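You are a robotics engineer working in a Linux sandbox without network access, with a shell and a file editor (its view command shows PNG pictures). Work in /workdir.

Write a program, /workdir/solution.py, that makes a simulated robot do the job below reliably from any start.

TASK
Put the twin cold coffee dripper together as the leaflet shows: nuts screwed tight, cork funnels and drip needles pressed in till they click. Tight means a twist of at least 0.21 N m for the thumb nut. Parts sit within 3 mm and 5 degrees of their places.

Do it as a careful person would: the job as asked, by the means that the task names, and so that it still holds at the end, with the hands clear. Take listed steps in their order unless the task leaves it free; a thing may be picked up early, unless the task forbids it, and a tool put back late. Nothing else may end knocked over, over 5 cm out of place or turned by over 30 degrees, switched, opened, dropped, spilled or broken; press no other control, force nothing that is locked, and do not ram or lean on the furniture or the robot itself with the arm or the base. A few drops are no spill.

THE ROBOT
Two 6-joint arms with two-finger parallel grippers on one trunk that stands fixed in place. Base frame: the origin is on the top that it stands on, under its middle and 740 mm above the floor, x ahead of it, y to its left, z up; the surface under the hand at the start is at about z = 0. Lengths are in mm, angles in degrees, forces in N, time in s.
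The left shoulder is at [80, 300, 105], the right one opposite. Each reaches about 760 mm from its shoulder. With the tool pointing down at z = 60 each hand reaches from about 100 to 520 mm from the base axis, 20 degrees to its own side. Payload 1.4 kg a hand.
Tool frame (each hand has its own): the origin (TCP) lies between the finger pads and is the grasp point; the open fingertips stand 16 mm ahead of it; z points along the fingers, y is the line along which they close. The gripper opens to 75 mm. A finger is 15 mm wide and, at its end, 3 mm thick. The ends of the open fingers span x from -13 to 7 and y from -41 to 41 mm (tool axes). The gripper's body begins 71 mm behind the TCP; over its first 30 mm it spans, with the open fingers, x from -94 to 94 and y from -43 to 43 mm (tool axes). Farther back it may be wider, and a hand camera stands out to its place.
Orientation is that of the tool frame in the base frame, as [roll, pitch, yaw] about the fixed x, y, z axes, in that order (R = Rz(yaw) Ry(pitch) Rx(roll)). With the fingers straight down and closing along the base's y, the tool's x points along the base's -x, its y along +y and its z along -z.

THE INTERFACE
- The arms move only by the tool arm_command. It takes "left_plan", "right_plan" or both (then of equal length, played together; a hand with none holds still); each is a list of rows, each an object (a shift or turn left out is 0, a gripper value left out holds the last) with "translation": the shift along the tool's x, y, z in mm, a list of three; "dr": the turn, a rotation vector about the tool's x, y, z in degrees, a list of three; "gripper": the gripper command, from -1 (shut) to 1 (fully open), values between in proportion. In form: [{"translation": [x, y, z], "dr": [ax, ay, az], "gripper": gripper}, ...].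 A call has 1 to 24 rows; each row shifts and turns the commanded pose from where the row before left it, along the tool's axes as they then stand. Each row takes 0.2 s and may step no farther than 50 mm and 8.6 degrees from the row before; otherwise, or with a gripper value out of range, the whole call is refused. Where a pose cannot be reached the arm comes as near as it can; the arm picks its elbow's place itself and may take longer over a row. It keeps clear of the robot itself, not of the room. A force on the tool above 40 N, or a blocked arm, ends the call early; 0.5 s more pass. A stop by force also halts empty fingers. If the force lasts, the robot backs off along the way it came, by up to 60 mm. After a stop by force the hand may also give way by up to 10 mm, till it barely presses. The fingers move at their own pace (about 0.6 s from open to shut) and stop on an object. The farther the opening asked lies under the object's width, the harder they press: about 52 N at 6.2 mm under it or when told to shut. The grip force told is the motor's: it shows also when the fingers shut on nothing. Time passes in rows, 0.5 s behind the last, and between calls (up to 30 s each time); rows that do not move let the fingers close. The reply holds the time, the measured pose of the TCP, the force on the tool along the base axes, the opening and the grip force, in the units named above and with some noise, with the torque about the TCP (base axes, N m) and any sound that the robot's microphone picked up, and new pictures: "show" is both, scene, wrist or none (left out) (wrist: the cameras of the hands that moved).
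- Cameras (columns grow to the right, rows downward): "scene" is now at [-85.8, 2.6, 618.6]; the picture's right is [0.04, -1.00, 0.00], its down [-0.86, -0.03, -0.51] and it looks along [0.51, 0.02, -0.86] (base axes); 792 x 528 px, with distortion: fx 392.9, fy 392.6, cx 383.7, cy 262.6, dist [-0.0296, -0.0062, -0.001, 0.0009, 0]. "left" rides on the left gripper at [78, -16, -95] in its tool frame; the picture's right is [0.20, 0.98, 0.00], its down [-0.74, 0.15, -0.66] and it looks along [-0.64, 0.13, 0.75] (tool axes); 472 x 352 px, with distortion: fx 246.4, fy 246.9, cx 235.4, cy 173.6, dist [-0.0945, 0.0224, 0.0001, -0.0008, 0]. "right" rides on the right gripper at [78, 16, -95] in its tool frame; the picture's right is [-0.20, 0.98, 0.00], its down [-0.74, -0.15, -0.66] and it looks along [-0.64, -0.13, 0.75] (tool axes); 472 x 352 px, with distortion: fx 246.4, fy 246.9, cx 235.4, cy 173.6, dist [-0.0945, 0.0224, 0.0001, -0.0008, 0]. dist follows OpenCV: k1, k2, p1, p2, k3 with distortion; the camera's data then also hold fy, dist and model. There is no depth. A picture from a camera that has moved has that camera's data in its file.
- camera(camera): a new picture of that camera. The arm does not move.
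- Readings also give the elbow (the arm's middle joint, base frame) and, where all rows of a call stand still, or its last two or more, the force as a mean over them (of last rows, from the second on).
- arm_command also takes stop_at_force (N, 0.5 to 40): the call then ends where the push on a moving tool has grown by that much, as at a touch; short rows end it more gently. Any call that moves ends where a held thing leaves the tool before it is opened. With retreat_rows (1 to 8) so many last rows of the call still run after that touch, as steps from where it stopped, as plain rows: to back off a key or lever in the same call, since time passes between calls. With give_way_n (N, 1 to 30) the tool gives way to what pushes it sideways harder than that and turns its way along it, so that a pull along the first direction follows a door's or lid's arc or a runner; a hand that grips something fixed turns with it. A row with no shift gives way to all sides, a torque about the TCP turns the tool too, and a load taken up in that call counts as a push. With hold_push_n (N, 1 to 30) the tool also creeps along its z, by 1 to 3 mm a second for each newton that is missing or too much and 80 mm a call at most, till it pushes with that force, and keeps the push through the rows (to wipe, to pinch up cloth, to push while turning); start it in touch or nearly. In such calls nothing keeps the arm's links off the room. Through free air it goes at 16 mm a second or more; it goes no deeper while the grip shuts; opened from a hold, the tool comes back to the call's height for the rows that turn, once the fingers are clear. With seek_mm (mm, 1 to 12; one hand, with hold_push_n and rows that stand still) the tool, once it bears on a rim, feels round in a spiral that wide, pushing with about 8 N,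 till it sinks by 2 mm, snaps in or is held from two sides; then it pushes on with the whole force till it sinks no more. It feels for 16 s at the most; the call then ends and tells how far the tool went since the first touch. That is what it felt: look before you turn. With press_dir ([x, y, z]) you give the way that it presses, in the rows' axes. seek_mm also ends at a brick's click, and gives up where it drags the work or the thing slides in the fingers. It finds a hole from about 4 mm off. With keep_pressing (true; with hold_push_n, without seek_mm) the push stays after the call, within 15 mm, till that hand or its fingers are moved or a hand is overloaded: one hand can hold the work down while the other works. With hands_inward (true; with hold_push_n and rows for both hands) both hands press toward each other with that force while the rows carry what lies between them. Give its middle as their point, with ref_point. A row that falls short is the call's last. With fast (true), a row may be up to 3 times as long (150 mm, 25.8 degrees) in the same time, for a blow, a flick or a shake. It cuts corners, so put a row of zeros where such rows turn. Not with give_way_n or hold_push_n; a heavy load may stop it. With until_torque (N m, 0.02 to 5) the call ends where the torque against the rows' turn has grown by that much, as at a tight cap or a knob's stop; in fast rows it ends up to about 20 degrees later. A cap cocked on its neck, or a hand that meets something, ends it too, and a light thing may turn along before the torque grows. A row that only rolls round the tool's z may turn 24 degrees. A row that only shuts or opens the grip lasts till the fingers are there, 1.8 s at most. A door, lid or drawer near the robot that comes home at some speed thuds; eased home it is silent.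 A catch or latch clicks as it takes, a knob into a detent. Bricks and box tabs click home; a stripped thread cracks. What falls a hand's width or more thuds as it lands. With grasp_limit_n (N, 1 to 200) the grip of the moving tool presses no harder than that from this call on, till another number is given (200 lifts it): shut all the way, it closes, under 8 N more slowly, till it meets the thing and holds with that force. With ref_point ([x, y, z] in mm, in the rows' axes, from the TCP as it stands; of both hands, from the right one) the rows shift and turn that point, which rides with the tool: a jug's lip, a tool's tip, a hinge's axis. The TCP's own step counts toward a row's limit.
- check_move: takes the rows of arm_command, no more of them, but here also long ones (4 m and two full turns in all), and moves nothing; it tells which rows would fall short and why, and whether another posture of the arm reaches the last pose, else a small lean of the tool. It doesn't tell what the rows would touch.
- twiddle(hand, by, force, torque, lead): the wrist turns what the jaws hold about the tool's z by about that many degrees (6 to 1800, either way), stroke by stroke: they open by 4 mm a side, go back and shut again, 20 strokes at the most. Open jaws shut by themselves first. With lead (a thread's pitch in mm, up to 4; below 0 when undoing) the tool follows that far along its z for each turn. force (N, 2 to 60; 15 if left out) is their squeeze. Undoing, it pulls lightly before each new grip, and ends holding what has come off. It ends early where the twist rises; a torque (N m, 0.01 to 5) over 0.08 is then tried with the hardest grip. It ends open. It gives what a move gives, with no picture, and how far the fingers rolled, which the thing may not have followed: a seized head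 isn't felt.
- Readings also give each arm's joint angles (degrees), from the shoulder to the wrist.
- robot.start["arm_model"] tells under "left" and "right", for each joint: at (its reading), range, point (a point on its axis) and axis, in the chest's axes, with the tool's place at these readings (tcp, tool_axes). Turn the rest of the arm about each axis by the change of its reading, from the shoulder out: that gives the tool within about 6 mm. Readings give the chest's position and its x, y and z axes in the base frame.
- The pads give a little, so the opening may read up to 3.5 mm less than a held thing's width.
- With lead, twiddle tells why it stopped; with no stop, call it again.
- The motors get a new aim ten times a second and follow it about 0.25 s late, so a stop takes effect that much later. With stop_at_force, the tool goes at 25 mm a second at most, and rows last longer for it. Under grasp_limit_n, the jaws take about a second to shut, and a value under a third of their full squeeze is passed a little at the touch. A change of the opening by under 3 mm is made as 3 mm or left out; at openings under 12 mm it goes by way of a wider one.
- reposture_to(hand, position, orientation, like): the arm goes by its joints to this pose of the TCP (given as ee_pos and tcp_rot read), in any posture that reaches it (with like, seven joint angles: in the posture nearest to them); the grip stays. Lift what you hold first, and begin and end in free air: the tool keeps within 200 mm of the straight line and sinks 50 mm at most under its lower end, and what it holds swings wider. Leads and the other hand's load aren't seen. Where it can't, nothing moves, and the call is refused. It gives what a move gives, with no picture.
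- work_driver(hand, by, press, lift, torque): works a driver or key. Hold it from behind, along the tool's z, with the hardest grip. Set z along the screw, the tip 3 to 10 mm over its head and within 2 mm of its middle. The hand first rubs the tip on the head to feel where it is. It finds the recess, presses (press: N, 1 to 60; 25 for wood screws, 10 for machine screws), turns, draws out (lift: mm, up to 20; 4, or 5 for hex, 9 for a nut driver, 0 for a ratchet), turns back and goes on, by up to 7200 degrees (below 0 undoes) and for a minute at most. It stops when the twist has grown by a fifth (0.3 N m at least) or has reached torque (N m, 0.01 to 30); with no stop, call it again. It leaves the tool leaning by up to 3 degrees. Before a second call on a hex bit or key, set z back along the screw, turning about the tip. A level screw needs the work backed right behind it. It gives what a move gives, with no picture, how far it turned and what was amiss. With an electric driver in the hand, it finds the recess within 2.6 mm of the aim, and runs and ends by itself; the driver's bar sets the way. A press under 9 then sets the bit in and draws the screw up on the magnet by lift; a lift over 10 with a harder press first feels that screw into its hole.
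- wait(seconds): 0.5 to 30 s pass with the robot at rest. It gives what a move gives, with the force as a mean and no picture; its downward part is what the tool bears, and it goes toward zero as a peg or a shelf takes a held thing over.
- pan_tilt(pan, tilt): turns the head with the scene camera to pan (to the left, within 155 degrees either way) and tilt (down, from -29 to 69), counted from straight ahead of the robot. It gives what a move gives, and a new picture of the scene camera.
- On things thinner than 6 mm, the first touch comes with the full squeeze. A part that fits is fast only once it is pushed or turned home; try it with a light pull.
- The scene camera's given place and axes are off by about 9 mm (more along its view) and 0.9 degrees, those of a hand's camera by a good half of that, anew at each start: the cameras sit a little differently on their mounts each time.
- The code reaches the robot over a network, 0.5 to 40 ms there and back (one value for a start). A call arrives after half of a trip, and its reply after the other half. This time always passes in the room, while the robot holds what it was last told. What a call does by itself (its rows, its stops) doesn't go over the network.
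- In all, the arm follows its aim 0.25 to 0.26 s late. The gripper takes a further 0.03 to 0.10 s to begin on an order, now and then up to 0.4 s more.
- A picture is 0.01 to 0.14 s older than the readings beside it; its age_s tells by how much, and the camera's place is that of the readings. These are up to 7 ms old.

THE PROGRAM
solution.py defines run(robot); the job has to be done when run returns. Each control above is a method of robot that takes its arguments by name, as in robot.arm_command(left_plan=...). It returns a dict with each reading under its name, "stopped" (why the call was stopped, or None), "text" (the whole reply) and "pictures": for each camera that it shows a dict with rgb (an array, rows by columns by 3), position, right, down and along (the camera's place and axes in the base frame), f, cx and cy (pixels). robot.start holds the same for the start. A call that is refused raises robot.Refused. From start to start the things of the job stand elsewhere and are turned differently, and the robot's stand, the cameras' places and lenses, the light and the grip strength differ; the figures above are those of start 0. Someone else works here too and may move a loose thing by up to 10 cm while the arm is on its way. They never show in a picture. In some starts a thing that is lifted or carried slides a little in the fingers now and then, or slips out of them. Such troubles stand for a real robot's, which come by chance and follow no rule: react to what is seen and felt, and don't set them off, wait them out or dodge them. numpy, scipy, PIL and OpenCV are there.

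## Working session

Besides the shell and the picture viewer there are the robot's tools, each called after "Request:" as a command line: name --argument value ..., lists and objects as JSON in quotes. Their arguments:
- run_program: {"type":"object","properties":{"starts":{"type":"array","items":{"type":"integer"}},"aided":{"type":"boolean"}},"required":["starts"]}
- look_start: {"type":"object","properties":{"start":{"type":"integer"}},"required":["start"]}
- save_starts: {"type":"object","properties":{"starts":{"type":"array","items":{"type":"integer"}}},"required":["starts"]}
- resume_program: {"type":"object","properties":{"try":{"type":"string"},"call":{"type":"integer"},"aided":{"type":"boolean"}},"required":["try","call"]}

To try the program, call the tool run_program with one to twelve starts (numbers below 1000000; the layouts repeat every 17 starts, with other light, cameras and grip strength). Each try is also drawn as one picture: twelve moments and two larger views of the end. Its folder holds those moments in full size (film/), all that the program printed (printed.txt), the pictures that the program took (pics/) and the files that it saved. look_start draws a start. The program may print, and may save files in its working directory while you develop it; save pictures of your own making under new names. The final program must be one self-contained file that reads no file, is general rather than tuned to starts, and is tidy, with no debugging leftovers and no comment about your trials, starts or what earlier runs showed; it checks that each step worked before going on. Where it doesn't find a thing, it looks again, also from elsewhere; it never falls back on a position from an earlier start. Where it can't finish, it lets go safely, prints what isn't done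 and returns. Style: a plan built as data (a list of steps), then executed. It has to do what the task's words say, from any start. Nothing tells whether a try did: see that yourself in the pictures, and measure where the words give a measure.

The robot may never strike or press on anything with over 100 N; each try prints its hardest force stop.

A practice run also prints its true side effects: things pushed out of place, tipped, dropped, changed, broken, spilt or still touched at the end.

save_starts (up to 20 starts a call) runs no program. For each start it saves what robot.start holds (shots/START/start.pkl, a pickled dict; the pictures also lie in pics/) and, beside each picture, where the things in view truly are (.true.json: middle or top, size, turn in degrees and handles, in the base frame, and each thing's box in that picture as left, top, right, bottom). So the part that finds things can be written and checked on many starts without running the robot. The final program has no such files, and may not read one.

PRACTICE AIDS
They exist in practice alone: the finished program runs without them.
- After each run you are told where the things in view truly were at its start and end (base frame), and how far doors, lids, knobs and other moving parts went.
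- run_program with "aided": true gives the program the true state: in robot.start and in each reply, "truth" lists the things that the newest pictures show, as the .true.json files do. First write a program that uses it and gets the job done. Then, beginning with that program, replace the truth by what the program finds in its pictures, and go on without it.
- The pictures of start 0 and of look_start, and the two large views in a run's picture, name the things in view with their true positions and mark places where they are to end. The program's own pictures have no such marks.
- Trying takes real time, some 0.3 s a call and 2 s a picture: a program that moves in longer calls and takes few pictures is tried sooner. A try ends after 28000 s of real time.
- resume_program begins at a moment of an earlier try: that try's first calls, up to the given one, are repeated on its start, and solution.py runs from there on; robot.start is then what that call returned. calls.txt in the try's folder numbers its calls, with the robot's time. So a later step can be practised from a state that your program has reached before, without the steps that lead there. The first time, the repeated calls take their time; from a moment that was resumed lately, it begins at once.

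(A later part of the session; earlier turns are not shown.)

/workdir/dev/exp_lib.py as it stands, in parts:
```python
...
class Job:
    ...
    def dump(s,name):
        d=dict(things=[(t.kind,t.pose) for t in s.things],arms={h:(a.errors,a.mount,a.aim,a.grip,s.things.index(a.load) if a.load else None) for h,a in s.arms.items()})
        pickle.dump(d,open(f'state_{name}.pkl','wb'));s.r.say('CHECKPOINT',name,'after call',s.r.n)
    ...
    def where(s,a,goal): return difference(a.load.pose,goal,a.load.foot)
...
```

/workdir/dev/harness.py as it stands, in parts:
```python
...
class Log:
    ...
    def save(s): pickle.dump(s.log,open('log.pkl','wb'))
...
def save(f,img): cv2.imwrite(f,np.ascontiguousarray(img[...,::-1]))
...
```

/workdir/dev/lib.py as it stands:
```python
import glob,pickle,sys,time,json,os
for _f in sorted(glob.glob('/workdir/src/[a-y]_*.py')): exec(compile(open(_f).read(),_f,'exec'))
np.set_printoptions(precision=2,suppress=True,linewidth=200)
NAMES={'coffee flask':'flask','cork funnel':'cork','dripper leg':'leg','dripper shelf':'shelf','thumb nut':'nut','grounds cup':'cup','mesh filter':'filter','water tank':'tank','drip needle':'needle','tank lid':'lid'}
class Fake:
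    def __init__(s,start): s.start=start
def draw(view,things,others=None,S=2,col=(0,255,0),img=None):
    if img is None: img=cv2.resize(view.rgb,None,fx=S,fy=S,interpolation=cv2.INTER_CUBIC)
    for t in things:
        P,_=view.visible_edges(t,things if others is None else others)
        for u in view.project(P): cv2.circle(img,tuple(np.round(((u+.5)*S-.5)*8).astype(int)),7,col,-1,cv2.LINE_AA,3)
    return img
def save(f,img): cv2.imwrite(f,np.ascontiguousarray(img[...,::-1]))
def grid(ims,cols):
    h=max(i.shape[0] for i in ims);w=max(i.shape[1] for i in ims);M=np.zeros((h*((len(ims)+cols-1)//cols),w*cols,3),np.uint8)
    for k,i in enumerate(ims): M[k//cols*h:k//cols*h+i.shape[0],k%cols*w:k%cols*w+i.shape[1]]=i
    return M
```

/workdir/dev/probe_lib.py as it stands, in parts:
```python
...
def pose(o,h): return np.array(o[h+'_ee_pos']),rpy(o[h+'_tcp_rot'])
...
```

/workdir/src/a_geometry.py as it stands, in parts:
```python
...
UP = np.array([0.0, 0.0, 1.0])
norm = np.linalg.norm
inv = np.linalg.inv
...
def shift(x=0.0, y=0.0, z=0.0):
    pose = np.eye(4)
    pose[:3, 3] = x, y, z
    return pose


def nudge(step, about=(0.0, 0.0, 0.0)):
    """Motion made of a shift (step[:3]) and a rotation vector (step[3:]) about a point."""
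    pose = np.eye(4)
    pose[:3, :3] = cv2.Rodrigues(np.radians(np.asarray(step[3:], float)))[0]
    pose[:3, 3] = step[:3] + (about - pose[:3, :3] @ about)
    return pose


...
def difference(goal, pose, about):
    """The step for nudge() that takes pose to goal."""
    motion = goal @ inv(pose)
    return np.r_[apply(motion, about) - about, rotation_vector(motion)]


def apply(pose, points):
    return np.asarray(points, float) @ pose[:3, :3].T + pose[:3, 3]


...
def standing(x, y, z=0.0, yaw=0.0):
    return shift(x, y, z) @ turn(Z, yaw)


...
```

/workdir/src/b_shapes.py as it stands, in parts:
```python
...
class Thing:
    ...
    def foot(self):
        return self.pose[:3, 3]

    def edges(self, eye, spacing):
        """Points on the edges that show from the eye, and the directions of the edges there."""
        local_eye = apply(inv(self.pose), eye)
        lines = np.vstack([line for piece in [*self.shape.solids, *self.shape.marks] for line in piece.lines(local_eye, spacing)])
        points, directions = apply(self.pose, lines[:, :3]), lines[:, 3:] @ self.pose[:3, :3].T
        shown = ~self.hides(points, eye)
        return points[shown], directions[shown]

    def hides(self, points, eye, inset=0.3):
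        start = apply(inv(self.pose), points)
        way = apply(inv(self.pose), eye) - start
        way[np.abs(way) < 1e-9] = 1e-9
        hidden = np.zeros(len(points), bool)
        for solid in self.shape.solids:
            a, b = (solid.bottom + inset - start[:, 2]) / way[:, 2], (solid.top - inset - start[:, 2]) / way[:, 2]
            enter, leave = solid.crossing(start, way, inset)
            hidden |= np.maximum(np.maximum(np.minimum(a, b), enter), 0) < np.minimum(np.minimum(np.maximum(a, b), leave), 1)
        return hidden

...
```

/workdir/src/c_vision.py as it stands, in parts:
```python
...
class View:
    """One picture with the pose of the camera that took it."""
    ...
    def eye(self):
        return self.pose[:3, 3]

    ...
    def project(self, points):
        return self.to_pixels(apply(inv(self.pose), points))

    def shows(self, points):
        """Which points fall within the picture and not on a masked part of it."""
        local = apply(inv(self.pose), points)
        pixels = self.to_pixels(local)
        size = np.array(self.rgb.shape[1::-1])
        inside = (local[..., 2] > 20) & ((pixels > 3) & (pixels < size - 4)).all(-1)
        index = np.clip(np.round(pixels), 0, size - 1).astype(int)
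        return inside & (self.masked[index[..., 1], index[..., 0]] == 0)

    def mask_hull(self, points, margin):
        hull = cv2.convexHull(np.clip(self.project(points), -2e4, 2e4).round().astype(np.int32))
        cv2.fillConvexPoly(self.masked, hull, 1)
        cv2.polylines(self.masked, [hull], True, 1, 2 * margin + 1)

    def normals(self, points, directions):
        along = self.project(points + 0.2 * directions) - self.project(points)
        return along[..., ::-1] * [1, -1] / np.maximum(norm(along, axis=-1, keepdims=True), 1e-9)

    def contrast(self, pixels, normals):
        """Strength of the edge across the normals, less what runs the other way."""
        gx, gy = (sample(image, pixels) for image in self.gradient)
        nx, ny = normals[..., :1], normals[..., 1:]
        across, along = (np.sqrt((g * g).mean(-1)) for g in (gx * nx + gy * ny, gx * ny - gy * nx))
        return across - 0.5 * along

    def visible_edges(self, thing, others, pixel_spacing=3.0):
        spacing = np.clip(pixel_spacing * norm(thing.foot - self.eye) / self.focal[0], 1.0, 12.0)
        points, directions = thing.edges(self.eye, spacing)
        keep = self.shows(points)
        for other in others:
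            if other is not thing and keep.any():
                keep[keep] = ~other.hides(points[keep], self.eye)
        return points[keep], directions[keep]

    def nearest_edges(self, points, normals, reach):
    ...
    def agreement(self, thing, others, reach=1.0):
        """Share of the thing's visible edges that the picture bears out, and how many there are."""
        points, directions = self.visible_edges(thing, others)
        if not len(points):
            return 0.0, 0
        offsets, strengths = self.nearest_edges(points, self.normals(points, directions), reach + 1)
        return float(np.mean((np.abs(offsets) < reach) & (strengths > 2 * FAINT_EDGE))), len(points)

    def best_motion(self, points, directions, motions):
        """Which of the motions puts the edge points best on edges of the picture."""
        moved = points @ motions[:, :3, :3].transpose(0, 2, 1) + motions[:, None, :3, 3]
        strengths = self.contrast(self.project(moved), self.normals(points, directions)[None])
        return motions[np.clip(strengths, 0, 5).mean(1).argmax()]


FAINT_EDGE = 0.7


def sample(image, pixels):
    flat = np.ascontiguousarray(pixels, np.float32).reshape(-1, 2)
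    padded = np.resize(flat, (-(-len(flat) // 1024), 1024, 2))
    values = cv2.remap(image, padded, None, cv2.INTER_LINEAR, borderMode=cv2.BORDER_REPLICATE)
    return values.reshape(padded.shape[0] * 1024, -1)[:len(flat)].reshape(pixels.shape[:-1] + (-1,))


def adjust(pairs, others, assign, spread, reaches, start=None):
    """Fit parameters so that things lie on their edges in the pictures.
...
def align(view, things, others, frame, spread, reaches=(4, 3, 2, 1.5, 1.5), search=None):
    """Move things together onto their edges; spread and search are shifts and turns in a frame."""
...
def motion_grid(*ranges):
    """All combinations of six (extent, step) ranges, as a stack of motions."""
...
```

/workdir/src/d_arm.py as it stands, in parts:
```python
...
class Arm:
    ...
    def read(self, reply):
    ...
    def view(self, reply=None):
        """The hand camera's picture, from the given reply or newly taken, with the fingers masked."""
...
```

View /tmp/m.png

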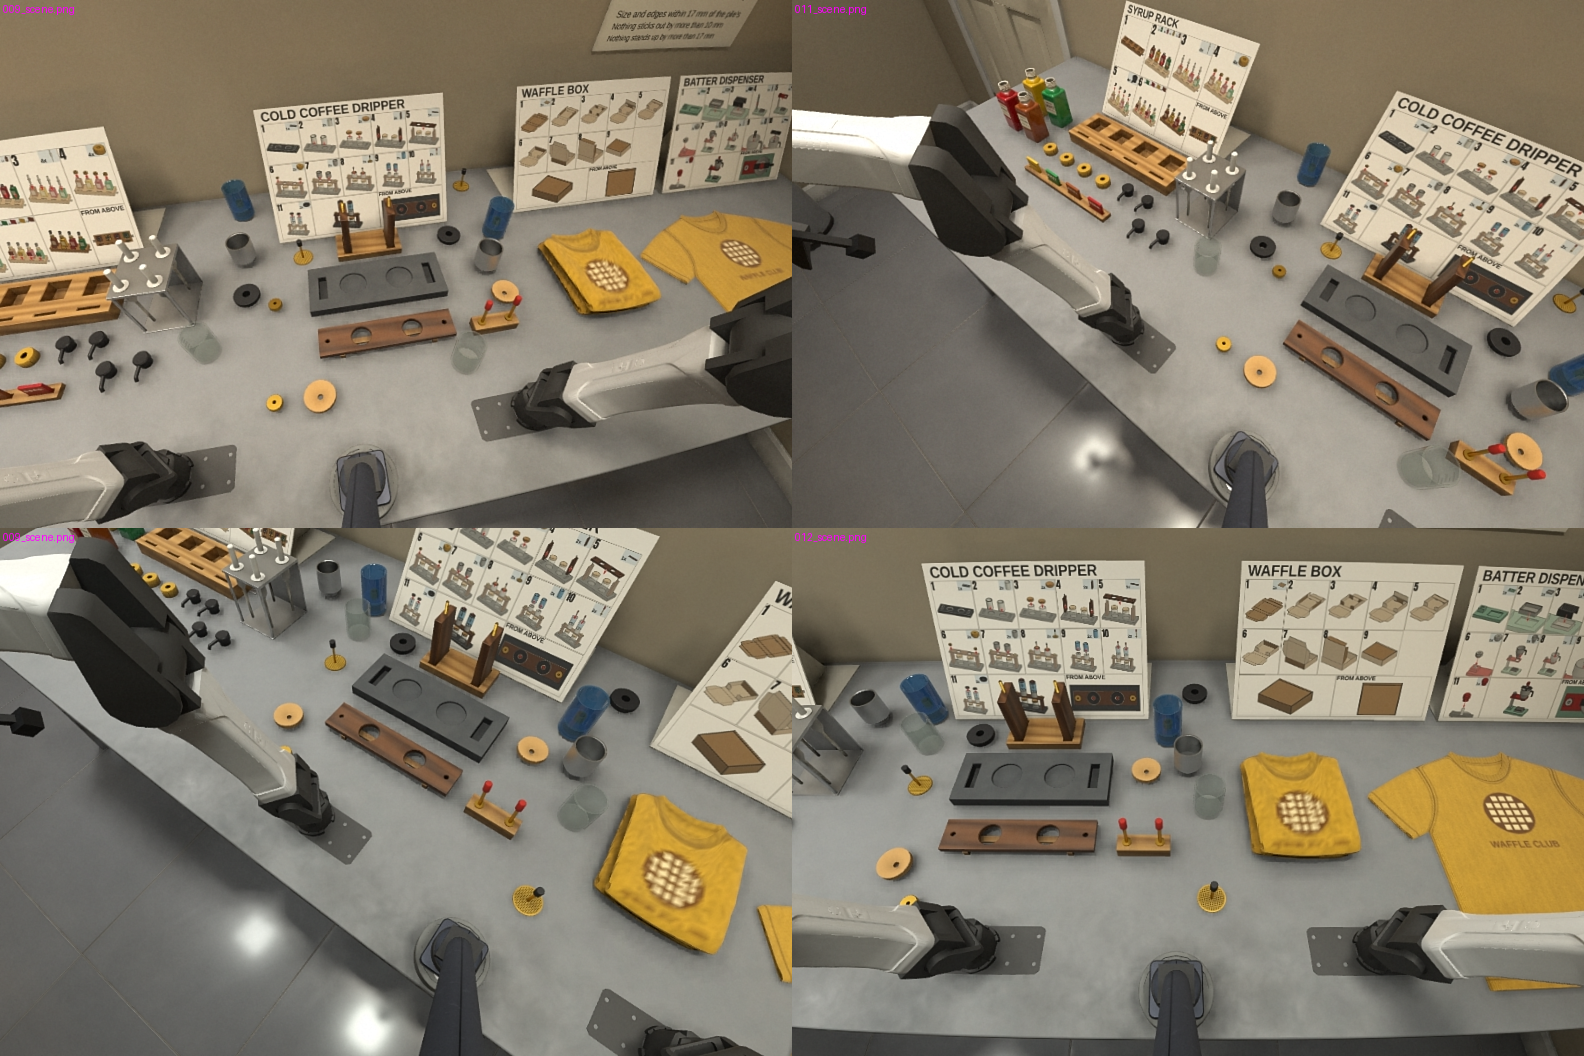

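```bash
cd /workdir && cat > dev/data.py <<'EOF'
exec(open('/workdir/dev/lib.py').read())
def logfile(s): return f"/workdir/runs/{'034' if s<9 else '035'}_start{s}/log.pkl"
def load(s):
    log=pickle.load(open(logfile(s),'rb'));T=[]
    for n,k,o in log:
        for t in o.get('truth',[]):
            kd=NAMES[t['name']];c=t['centre']
            if not any(x.kind==kd and norm(x.foot[:2]-c[:2])<5 for x in T): T.append(Thing(kd,standing(c[0],c[1],t['foot_top_z'][0])))
    y0=[t for t in T if t.kind=='shelf'][0].foot[1]
    fixed=[Thing('base',standing(370,y0)),Thing('leg rack',standing(490,y0)),Thing('needle rack',standing(230,y0-215))]
    if sum(t.kind=='needle' for t in T)<2: T=[t for t in T if t.kind!='needle']+[Thing('needle',standing(230,y0-d,8)) for d in(187,243)]
    return log,fixed+T,y0
EOF
cat > /tmp/p2.py <<'EOF'
exec(open('/workdir/dev/data.py').read())
from collections import Counter
stats={};out={}
for s in range(17):
    log,T,y0=load(s);c=Counter(t.kind for t in T)
    V=[View(o['pictures']['scene']) for n,k,o in log if n in('camera','pan_tilt')]
    xs=[]
    for v in V:
        p0=v.pose.copy()
        if sum(v.shows(np.array([t.foot for t in T[:3]])))<3: continue
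        P,D=(np.vstack(p) for p in zip(*[v.visible_edges(t,T,6) for t in T]))
        M=v.best_motion(P,D,p0@motion_grid(0,0,0,(2.5,.2),(2.5,.2),(2,.5))@inv(p0));x0=difference(inv(p0)@inv(M)@p0,np.eye(4),np.zeros(3))
        def assign(x): v.pose=p0@nudge(x)
        x,sd=adjust([(v,t) for t in T],T,assign,[6,6,9,1,1,1],(5,4,3,2,1.5,1.5),x0);xs.append(x)
    out[s]=np.median(xs,0)
    print(s,{k:n for k,n in c.items() if n!=2 and k not in('base','leg rack','needle rack','shelf')},np.mean(xs,0),np.std(xs,0),len(xs))
pickle.dump(out,open('/workdir/dev/headcal.pkl','wb'))
EOF
python3 /tmp/p2.py
```

```text
0 {'cork': 1, 'nut': 1} [ 8.5   1.99 -7.28  0.04 -0.33 -0.64] [0.54 0.55 0.25 0.04 0.03 0.01] 4
1 {'nut': 1} [-5.33 -3.01  6.23  0.25  0.25 -0.05] [0.28 0.28 0.22 0.02 0.03 0.03] 4
2 {'nut': 1} [-2.32 -2.79  7.9  -0.02  0.32 -0.34] [0.64 0.28 0.61 0.04 0.08 0.05] 4
3 {'nut': 1} [-1.5  -1.99 -4.93 -0.35  0.16 -0.1 ] [0.67 0.42 0.67 0.01 0.05 0.05] 4
4 {'cork': 1, 'nut': 1} [ 5.15  0.71 -2.16 -0.15  0.3   0.75] [0.35 0.47 0.38 0.06 0.02 0.02] 4
5 {'nut': 1} [-7.25  3.75 11.17  0.39 -0.55  0.3 ] [0.56 0.89 1.15 0.03 0.09 0.09] 4
6 {'nut': 1} [  4.54   6.35 -14.62  -0.19   0.32  -0.44] [0.59 0.53 0.22 0.03 0.05 0.02] 3
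7 {} [ 7.66 -7.03  8.94  0.32  0.66 -0.71] [0.42 0.59 1.07 0.04 0.04 0.04] 4
8 {} [ 0.68 -1.04  4.38  0.51 -0.15  0.21] [0.22 0.17 0.31 0.03 0.02 0.04] 4
9 {} [-0.97 -4.94 10.58  0.44  0.9  -0.62] [0.56 0.8  0.94 0.01 0.09 0.1 ] 4
10 {'cork': 1, 'nut': 1} [-10.98  -2.38   0.81  -0.51   0.26   0.21] [0.29 0.1  0.25 0.02 0.02 0.  ] 4
11 {'cork': 1, 'nut': 1} [-8.56  5.17  1.43  0.35  0.2  -0.64] [0.65 0.41 0.43 0.01 0.04 0.02] 4
12 {} [ -0.53  -0.1  -12.09   0.34   1.19   0.08] [0.61 0.54 0.19 0.05 0.01 0.02] 4
13 {} [-1.98 -0.63  1.43 -0.32  0.34  0.47] [0.79 0.22 0.67 0.04 0.05 0.04] 4
14 {'tank': 3, 'nut': 1} [-6.22  0.9  -2.65 -0.81 -1.13  0.1 ] [0.56 0.53 0.98 0.03 0.06 0.04] 4
15 {'nut': 1} [ 5.3  -3.32 -3.85 -0.08 -0.02  0.41] [0.55 0.41 0.68 0.04 0.05 0.02] 4
16 {'nut': 1} [ 3.41 -1.7  -6.55  0.19 -0.   -0.42] [0.25 0.23 0.16 0.01 0.03 0.01] 3
```

```bash
cd /workdir && cat > /tmp/p3.py <<'EOF'
exec(open('/workdir/dev/data.py').read())
hc=pickle.load(open('/workdir/dev/headcal.pkl','rb'))
def ring(r,zs): return np.array([(r*np.cos(a),r*np.sin(a),z) for z in zs for a in np.arange(0,6.28,.8)])
def rect(a,b,z): return np.array([(x,y,z) for x in(-a,a) for y in np.linspace(-b,b,5)])
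PR=dict(flask=ring(17,(15,55)),cork=ring(20,(15,)),nut=ring(8.5,(15,)),cup=ring(17,(25,55)),filter=ring(16,(3,)),tank=ring(18,(20,75)),lid=ring(19,(15,)),base=rect(42,130,24),shelf=rect(24,125,10),leg=ring(4,(40,100)),needle=ring(2,(80,)))
PR['leg rack']=rect(30,30,18);PR['needle rack']=rect(9,40,24)
S={k:[] for k in PR};crops={k:[] for k in PR}
for s in range(17):
    log,T,y0=load(s)
    for i,v in enumerate([View(o['pictures']['scene']) for n,k,o in log if n in('camera','pan_tilt')]):
        v.pose=v.pose@nudge(hc[s]);L=np.log(cv2.GaussianBlur(v.rgb.astype(np.float32),(0,0),.8)+6)
        C=np.dstack([L.mean(2),L[...,0]-L[...,1],L[...,1]-L[...,2]])
        G=np.stack(np.meshgrid(np.arange(60,540,15.),np.arange(-350,350,15.)+y0,[0.]),-1).reshape(-1,3);G=G[v.shows(G)]
        tab=np.median(sample(C,v.project(G)),0)
        if i==0: print(s,tab,np.exp(tab[0]))
        for t in T:
            P=apply(t.pose,PR[t.kind])
            if v.shows(P).all() and not(t.foot[0]<150 and abs(t.foot[1])>330):
                S[t.kind].append(np.median(sample(C,v.project(P)),0)-tab)
                if i==0 and s%3==0 and t.kind in('flask','cup','nut','filter','lid','cork'):
                    c=v.project(apply(t.pose,[0,0,t.shape.height/2]));crops[t.kind].append(cv2.resize(cv2.getRectSubPix(v.rgb,(64,64),tuple(c)),None,fx=2,fy=2,interpolation=cv2.INTER_CUBIC))
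for k,x in S.items(): print(k,len(x),np.percentile(x,[1,10,50,90,99],axis=0).T.round(2).tolist())
save('/tmp/m.png',grid(sum([(c*2)[:11] for c in crops.values() if c],[]),11))
EOF
python3 /tmp/p3.py
```

```text
0 [4.97 0.06 0.02] 144.11266
1 [ 4.86 -0.03 -0.01] 129.14984
2 [4.86 0.02 0.04] 129.0649
3 [4.92 0.   0.05] 137.08247
4 [4.97 0.04 0.08] 143.82036
5 [4.81 0.01 0.04] 122.40776
6 [4.79 0.04 0.08] 120.10957
7 [ 4.79 -0.07 -0.05] 119.87984
8 [5.   0.01 0.01] 148.52397
9 [4.86 0.06 0.07] 128.92126
10 [4.84 0.07 0.08] 126.61293
11 [4.78 0.02 0.06] 119.10698
12 [4.74 0.02 0.  ] 114.690704
13 [4.88 0.03 0.07] 132.12772
14 [4.76 0.   0.  ] 116.91888
15 [ 4.98 -0.03 -0.01] 146.02837
16 [4.8  0.   0.02] 122.005974
flask 108 [[-0.39, -0.21, -0.13, -0.03, 0.02], [-0.05, -0.04, -0.04, -0.02, -0.02], [0.02, 0.02, 0.03, 0.04, 0.05]]
cork 99 [[-0.0, 0.1, 0.18, 0.22, 0.25], [0.22, 0.23, 0.23, 0.24, 0.25], [0.4, 0.41, 0.43, 0.45, 0.45]]
nut 66 [[-0.61, -0.56, -0.09, 0.05, 0.28], [0.07, 0.21, 0.22, 0.26, 0.27], [0.71, 0.81, 0.86, 0.93, 0.94]]
cup 113 [[-0.56, -0.48, -0.34, -0.08, 0.44], [-0.01, -0.0, 0.0, 0.01, 0.03], [-0.01, -0.0, 0.01, 0.02, 0.04]]
filter 121 [[-0.79, -0.41, -0.23, -0.17, -0.11], [-0.3, 0.21, 0.23, 0.24, 0.24], [-0.16, 0.72, 0.81, 0.88, 0.9]]
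tank 118 [[-0.82, -0.8, -0.74, -0.65, 0.03], [-0.38, -0.36, -0.32, -0.29, 0.0], [-0.34, -0.32, -0.28, -0.25, -0.0]]
lid 123 [[-1.18, -0.97, -0.87, -0.71, -0.61], [0.0, 0.01, 0.02, 0.03, 0.04], [-0.02, -0.01, 0.0, 0.01, 0.02]]
base 60 [[-0.37, -0.36, -0.35, -0.33, -0.3], [-0.02, -0.01, -0.01, -0.01, -0.0], [-0.01, -0.01, -0.01, -0.0, -0.0]]
shelf 62 [[-0.41, -0.39, -0.36, -0.35, -0.32], [0.26, 0.26, 0.27, 0.28, 0.29], [0.19, 0.19, 0.2, 0.22, 0.23]]
leg 126 [[-1.06, -1.0, -0.87, -0.71, -0.66], [0.27, 0.29, 0.33, 0.35, 0.36], [0.23, 0.26, 0.3, 0.33, 0.34]]
needle 134 [[-0.85, -0.8, -0.7, -0.63, -0.6], [1.09, 1.12, 1.17, 1.23, 1.26], [0.09, 0.11, 0.14, 0.17, 0.21]]
leg rack 65 [[-0.21, -0.19, -0.17, -0.15, -0.11], [0.26, 0.26, 0.27, 0.28, 0.29], [0.41, 0.42, 0.44, 0.45, 0.46]]
needle rack 67 [[-0.15, -0.14, -0.11, -0.07, -0.03], [0.25, 0.25, 0.26, 0.27, 0.28], [0.41, 0.42, 0.43, 0.45, 0.46]]
```

View /tmp/m.png

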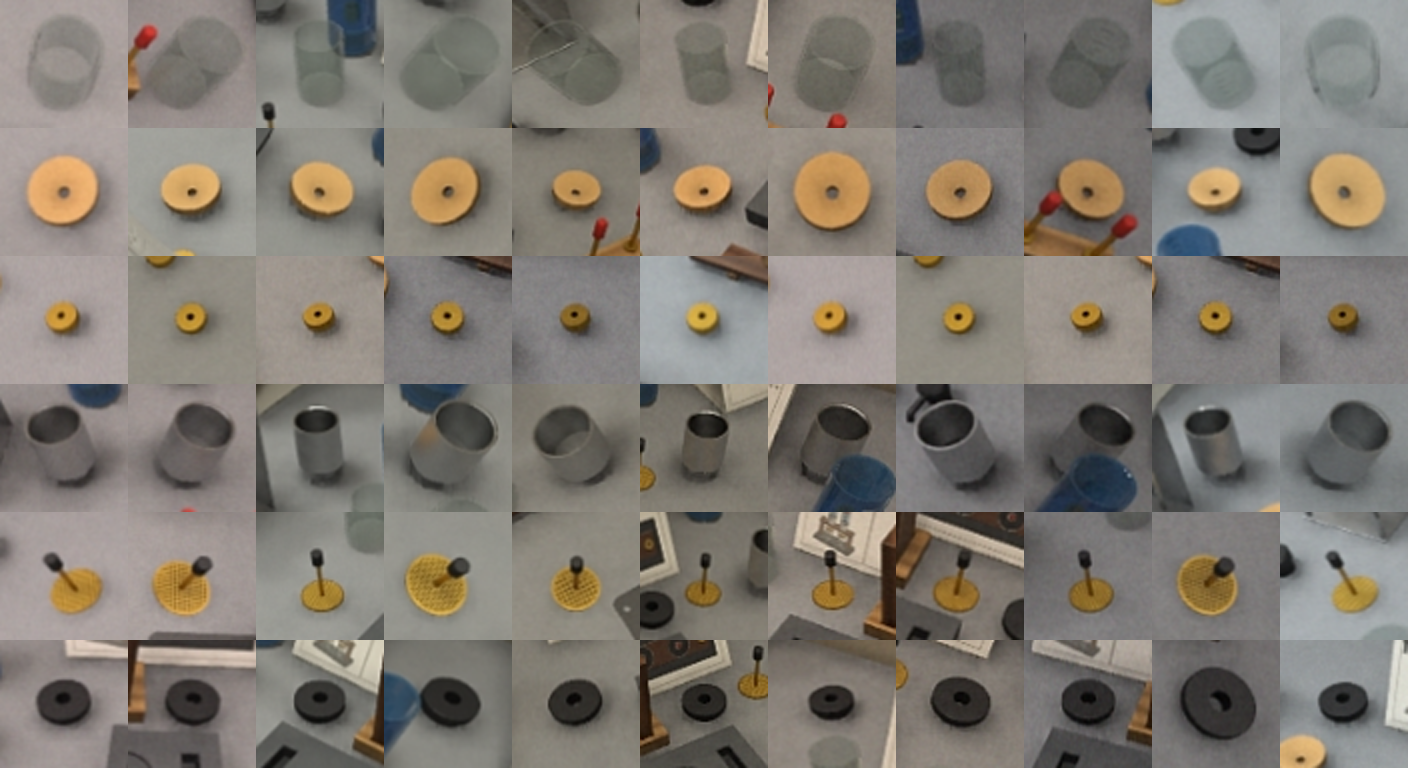

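```bash
cd /workdir && python3 - <<'EOF'
p='src/c_vision.py';s=open(p).read()
s=s.replace('''    def shows(self, points):''','''    def on_level(self, pixels, z):
        """Where the rays through the pixels meet a level plane; NaN where they do not."""
        matrix = np.array([[self.focal[0], 0, self.centre[0]], [0, self.focal[1], self.centre[1]], [0, 0, 1]])
        flat = cv2.undistortPoints(np.asarray(pixels, float).reshape(-1, 1, 2), matrix, self.distortion)[:, 0]
        rays = np.c_[flat, np.ones(len(flat))] @ self.pose[:3, :3].T
        return self.eye + rays * ((z - self.eye[2]) / np.where(rays[:, 2] < -0.1, rays[:, 2], np.nan))[:, None]

    def pixel_grid(self, step):
        rows, columns = self.masked.shape
        return np.stack(np.meshgrid(np.arange(4, columns - 4, step), np.arange(4, rows - 4, step)), -1).reshape(-1, 2)

    def colours(self, things):
        """Lightness, red over green and green over blue as logarithms, counted from the table's own colour."""
        red, green, blue = cv2.split(np.log(cv2.GaussianBlur(self.rgb.astype(np.float32), (0, 0), 0.8) + 6))
        colours = np.dstack([(red + green + blue) / 3, red - green, green - blue])
        spots = self.on_level(self.pixel_grid(12), 0)
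        spots = spots[on_table(spots)]
        spots = spots[self.unhidden(spots, things)]
        seen = sample(colours, self.project(spots)) if len(spots) > 20 else colours[::12, ::12].reshape(-1, 3)
        greyest = seen[np.argsort(norm(seen[:, 1:], axis=1))[:int(0.7 * len(seen))]]
        return colours - np.median(seen[norm(seen[:, 1:] - np.median(greyest[:, 1:], 0), axis=1) < 0.08], 0)

    def shows(self, points):''')
s=s.replace('''        points, directions = thing.edges(self.eye, spacing)
        keep = self.shows(points)
        for other in others:
            if other is not thing and keep.any():
                keep[keep] = ~other.hides(points[keep], self.eye)
        return points[keep], directions[keep]
''','''        points, directions = thing.edges(self.eye, spacing)
        keep = self.unhidden(points, [other for other in others if other is not thing])
        return points[keep], directions[keep]
''')
s=s.replace('''    def mask_hull(''','''    def unhidden(self, points, things):
        keep = self.shows(points)
        for thing in things:
            if keep.any() and thing.near_sight(points[keep], self.eye):
                keep[keep] = ~thing.hides(points[keep], self.eye)
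        return keep

    def mask_balls(self, balls):
        local = apply(inv(self.pose), balls[:, :3])
        around = np.array([[np.cos(a), np.sin(a), 0] for a in np.arange(0, 2 * np.pi, 0.5)])
        for centre, radius in zip(local, balls[:, 3]):
            if centre[2] > radius + 20:
                facing = Rotation.align_vectors(centre[None], UP[None])[0].apply(around)
                self.mask_hull(apply(self.pose, centre + radius * facing), 1)

    def mask_hull(''')
s=s.replace('''FAINT_EDGE = 0.7
''','''FAINT_EDGE = 0.7


def on_table(points):
    """Which points are over the part of the table that the arms can reach."""
    with np.errstate(invalid="ignore"):
        return (points[..., 0] > 0) & (points[..., 0] < 740) & (np.abs(points[..., 1]) < 820)
''')
s=s.replace("padded = np.resize(flat, (-(-len(flat) // 1024), 1024, 2))","padded = np.resize(flat, (len(flat) // 1024 + 1, 1024, 2))")
s=s.replace("[:len(flat)].reshape(pixels.shape[:-1] + (-1,))","[:len(flat)].reshape(pixels.shape[:-1] + image.shape[2:])")
open(p,'w').write(s)
p='src/b_shapes.py';s=open(p).read()
s=s.replace('''    def hides(self,''','''    def near_sight(self, points, eye):
        """A quick test of whether the thing could stand between the eye and any of the points."""
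        way = points - eye
        share = np.clip(way @ (self.foot - eye) / (way * way).sum(1), 0, 1)
        return norm(eye + way * share[:, None] - self.foot, axis=1).min() < self.shape.extent

    def hides(self,''')
open(p,'w').write(s)
EOF
cat > src/e_finding.py <<'EOF'


# ---------------------------------------------------------------------------
# Finding things in a picture by their colour and their edges
# ---------------------------------------------------------------------------
def ring(radius, *heights):
    return np.array([(radius * np.cos(a), radius * np.sin(a), z) for z in heights for a in np.arange(0, 2 * np.pi, 0.9)])


def strips(x, y, z):
    return np.array([(a, b, z) for a in (-x, x) for b in np.linspace(-y, y, 4)], float)


@dataclass(frozen=True)
class Look:
    """Points on a thing, and the colour that they show in the terms of View.colours()."""
    probes: np.ndarray
    colour: tuple
    spread: tuple


LOOKS = {
    "base": Look(strips(42, 132, 24), (-0.35, -0.01, -0.01), (0.15, 0.03, 0.03)),
    "shelf": Look(strips(24, 122, 10), (-0.36, 0.27, 0.20), (0.25, 0.06, 0.08)),
    "leg rack": Look(strips(28, 25, 18), (-0.17, 0.27, 0.44), (0.30, 0.06, 0.12)),
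    "needle rack": Look(strips(9, 38, 24), (-0.11, 0.26, 0.43), (0.30, 0.06, 0.12)),
    "leg": Look(ring(4, 35, 95), (-0.80, 0.32, 0.29), (0.40, 0.09, 0.10)),
    "needle": Look(ring(2, 78), (-0.70, 1.17, 0.14), (0.40, 0.35, 0.20)),
    "tank": Look(ring(18, 25, 75), (-0.73, -0.32, -0.28), (0.35, 0.12, 0.12)),
    "cork": Look(ring(19, 15), (0.15, 0.23, 0.43), (0.25, 0.06, 0.09)),
    "filter": Look(ring(16, 3), (-0.25, 0.23, 0.78), (0.35, 0.08, 0.30)),
    "nut": Look(ring(8, 15), (-0.20, 0.22, 0.85), (0.50, 0.08, 0.22)),
    "lid": Look(ring(19, 15), (-0.87, 0.02, 0.0), (0.30, 0.05, 0.05)),
    "cup": Look(ring(17, 30, 55), (-0.35, 0.0, 0.01), (0.45, 0.035, 0.04)),
    "flask": Look(ring(16, 12, 50), (-0.14, -0.04, 0.03), (0.20, 0.018, 0.03)),
}


def likeness(colours, kind):
    look = LOOKS[kind]
    return np.exp(-0.5 * (((colours - np.float32(look.colour)) / np.float32(look.spread)) ** 2).sum(-1)).astype(np.float32)


def candidates(view, tint, kind, stance, places, tiles):
    """The best place in each tile of the picture for a thing in one stance, as (score, pose)."""
    probes = apply(stance, LOOKS[kind].probes)
    keep = np.flatnonzero(sum(sample(tint, view.project(places + probe)) for probe in probes[::3]) > 0.25 * len(probes[::3]))
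    colour = sample(tint, view.project(places[keep, None] + probes)).mean(1)
    keep, colour = keep[colour > 0.3], colour[colour > 0.3]
    found = []
    for tile in np.unique(tiles[keep]):
        here = tiles[keep] == tile
        spots = places[keep[here]]
        middle = spots.mean(0)
        thing = Thing(kind, shift(*middle) @ stance)
        spacing = max(thing.shape.extent / 14, 4 * norm(middle - view.eye) / view.focal[0])
        points, directions = thing.edges(view.eye, spacing)
        strengths = view.contrast(view.project(points + (spots - middle)[:, None]), view.normals(points, directions)[None])
        scores = np.clip(strengths / 3, 0, 1).mean(1) * np.sqrt(colour[here])
        found.append((scores.max(), shift(*spots[scores.argmax()]) @ stance))
    return found


def credit(view, tint, thing, others):
    """From 0 to 1, how well the picture bears out a thing where it is taken to be; None if too little of it shows."""
    others = [other for other in others if other is not thing and not other.shape.clear]
    probes = apply(thing.pose, LOOKS[thing.kind].probes)
    shown = view.unhidden(probes, others)
    share, count = view.agreement(thing, others)
    if shown.mean() < 0.4 or count < 12:
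        return None
    return share * np.sqrt(sample(tint, view.project(probes[shown])).mean())


def find(view, colours, kind, stances, wanted, others, most=6):
    """Things of a kind that the picture shows where wanted(places) holds, best first, as (credit, thing)."""
    tint, pixels = likeness(colours, kind), view.pixel_grid(2)
    found = []
    for stance in stances:
        middle = apply(stance, LOOKS[kind].probes.mean(0))
        places = view.on_level(pixels, middle[2]) - middle
        keep = on_table(places)
        keep[keep] = wanted(places[keep]) & view.shows(places[keep] + middle)
        found += candidates(view, tint, kind, stance, places[keep], (pixels[keep] // 48) @ [1, 100])
    things = []
    for score, pose in sorted(found, key=lambda item: -item[0]):
        if len(things) < most and all(norm(pose[:3, 3] - thing.foot) > 15 for thing in things):
            things.append(Thing(kind, pose))
    for thing in things:
        align(view, [thing], others, shift(*thing.foot), [4, 4, 0, 0, 0, 3], (3, 2, 1.5))
    return sorted([(credit(view, tint, thing, others) or 0.0, thing) for thing in things], key=lambda item: -item[0])
EOF
cat > /tmp/p4.py <<'EOF'
exec(open('/workdir/dev/data.py').read())
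hc=pickle.load(open('/workdir/dev/headcal.pkl','rb'))
for s in map(int,sys.argv[1:]):
    log,T,y0=load(s)
    v=View([o for n,k,o in log if n=='camera'][0]['pictures']['scene']);C=v.colours([]);p0=v.pose
    back=lambda P,z:None
    print('start',s)
    for kind in LOOKS:
        if kind in('leg','needle'): continue
        t0=time.time();st=[standing(0,0,12*(kind=='shelf'),y) for y in (np.arange(-30,31,2.) if kind in('base','shelf','leg rack','needle rack') else [0])]
        v.pose=p0;F=find(v,C,kind,st,lambda p:np.abs(p[:,1]-y0)<470,[])
        out=[]
        for c,t in F:
            v.pose=p0;u=v.project(t.foot);v.pose=p0@nudge(hc[s]);p=v.on_level(u,t.foot[2])[0]
            ok=any(x.kind==kind and norm(x.foot-p)<14 for x in T);out.append(f"{c:.2f}{'*' if ok else str(p[:2].round().astype(int).tolist())}")
        print(' ',kind,f'{time.time()-t0:.1f}s',' '.join(out[:4]))
EOF
python3 /tmp/p4.py 0 3 7
```

```text
start 0
  base 5.5s 0.68* 0.34[370, -127] 0.33[371, 37] 0.33[372, -88]
  shelf 1.8s 0.79* 0.41[245, 18] 0.41[246, -95] 0.27[245, -159]
  leg rack 1.6s 0.84* 0.36[435, -29] 0.35[490, -51] 0.28[487, -87]
  needle rack 2.0s 0.81* 0.50[230, -220] 0.42[472, -59] 0.40[493, -28]
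  tank 0.1s 0.64* 0.53* 0.31[534, 288] 0.13[735, -360]
  cork 0.1s 0.83[470, -269] 0.81* 0.22[457, -265] 0.15[114, 78]
  filter 0.1s 0.91* 0.86* 0.42[242, -493] 0.35[236, -510]
  nut 0.2s 0.88* 0.80[308, 231] 0.56[234, 324] 0.47[138, -224]
  lid 0.2s 0.92* 0.83* 0.42[383, -279] 0.31[449, 301]
  cup 0.8s 0.55[334, -74] 0.52* 0.48* 0.41[113, -52]
  flask 0.1s 0.49* 0.43* 0.24[136, -58] 0.13[236, -318]
start 3
  base 5.9s 0.83* 0.31[371, 179] 0.27[350, 268] 0.22[393, 266]
  shelf 1.6s 0.84* 0.43[246, 292] 0.41[245, 334] 0.40[245, 189]
  leg rack 1.7s 0.74* 0.37[489, 244] 0.30[509, 242] 0.23[491, 289]
  needle rack 1.6s 0.89* 0.48[471, 239] 0.42[471, 281] 0.38[465, 255]
  tank 0.1s 0.68* 0.50* 0.29[596, 565] 0.21[561, 513]
  cork 0.1s 0.87* 0.74*
  filter 0.2s 0.92* 0.85* 0.33[236, -194] 0.27[242, -146]
  nut 0.1s 0.62[134, -64] 0.56[143, -47] 0.45[357, 493] 0.38[415, -189]
  lid 0.2s 0.97* 0.80* 0.34[457, -30] 0.29[47, 278]
  cup 0.8s 0.58* 0.54* 0.38[387, 731] 0.35[45, 377]
  flask 0.1s 0.53* 0.52* 0.24[298, -55]
start 7
  base 4.5s 0.86* 0.47[371, 209] 0.44[371, 121] 0.39[371, 104]
  shelf 1.9s 0.84* 0.49[245, 109] 0.47[245, 154] 0.41[244, 256]
  leg rack 1.7s 0.71* 0.41[488, 208] 0.39[489, 134] 0.33[493, 192]
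  needle rack 1.7s 0.88* 0.47[506, 178] 0.44[472, 138] 0.39[490, 178]
  tank 0.1s 0.73* 0.65* 0.15[490, -143] 0.14[633, -181]
  cork 0.1s 0.88* 0.80* 0.31[478, 159] 0.23[304, -309]
  filter 0.1s 0.90* 0.44[240, -308] 0.42* 0.31[236, -276]
  nut 0.1s 0.91* 0.87* 0.50[455, -59] 0.50[465, -42]
  lid 0.1s 0.92* 0.83* 0.40[75, 332] 0.38[49, 276]
  cup 0.5s 0.57* 0.47[389, 563] 0.42[357, 618] 0.38[607, 420]
  flask 0.1s 0.59* 0.34* 0.14[130, 499] 0.10[343, -177]
```

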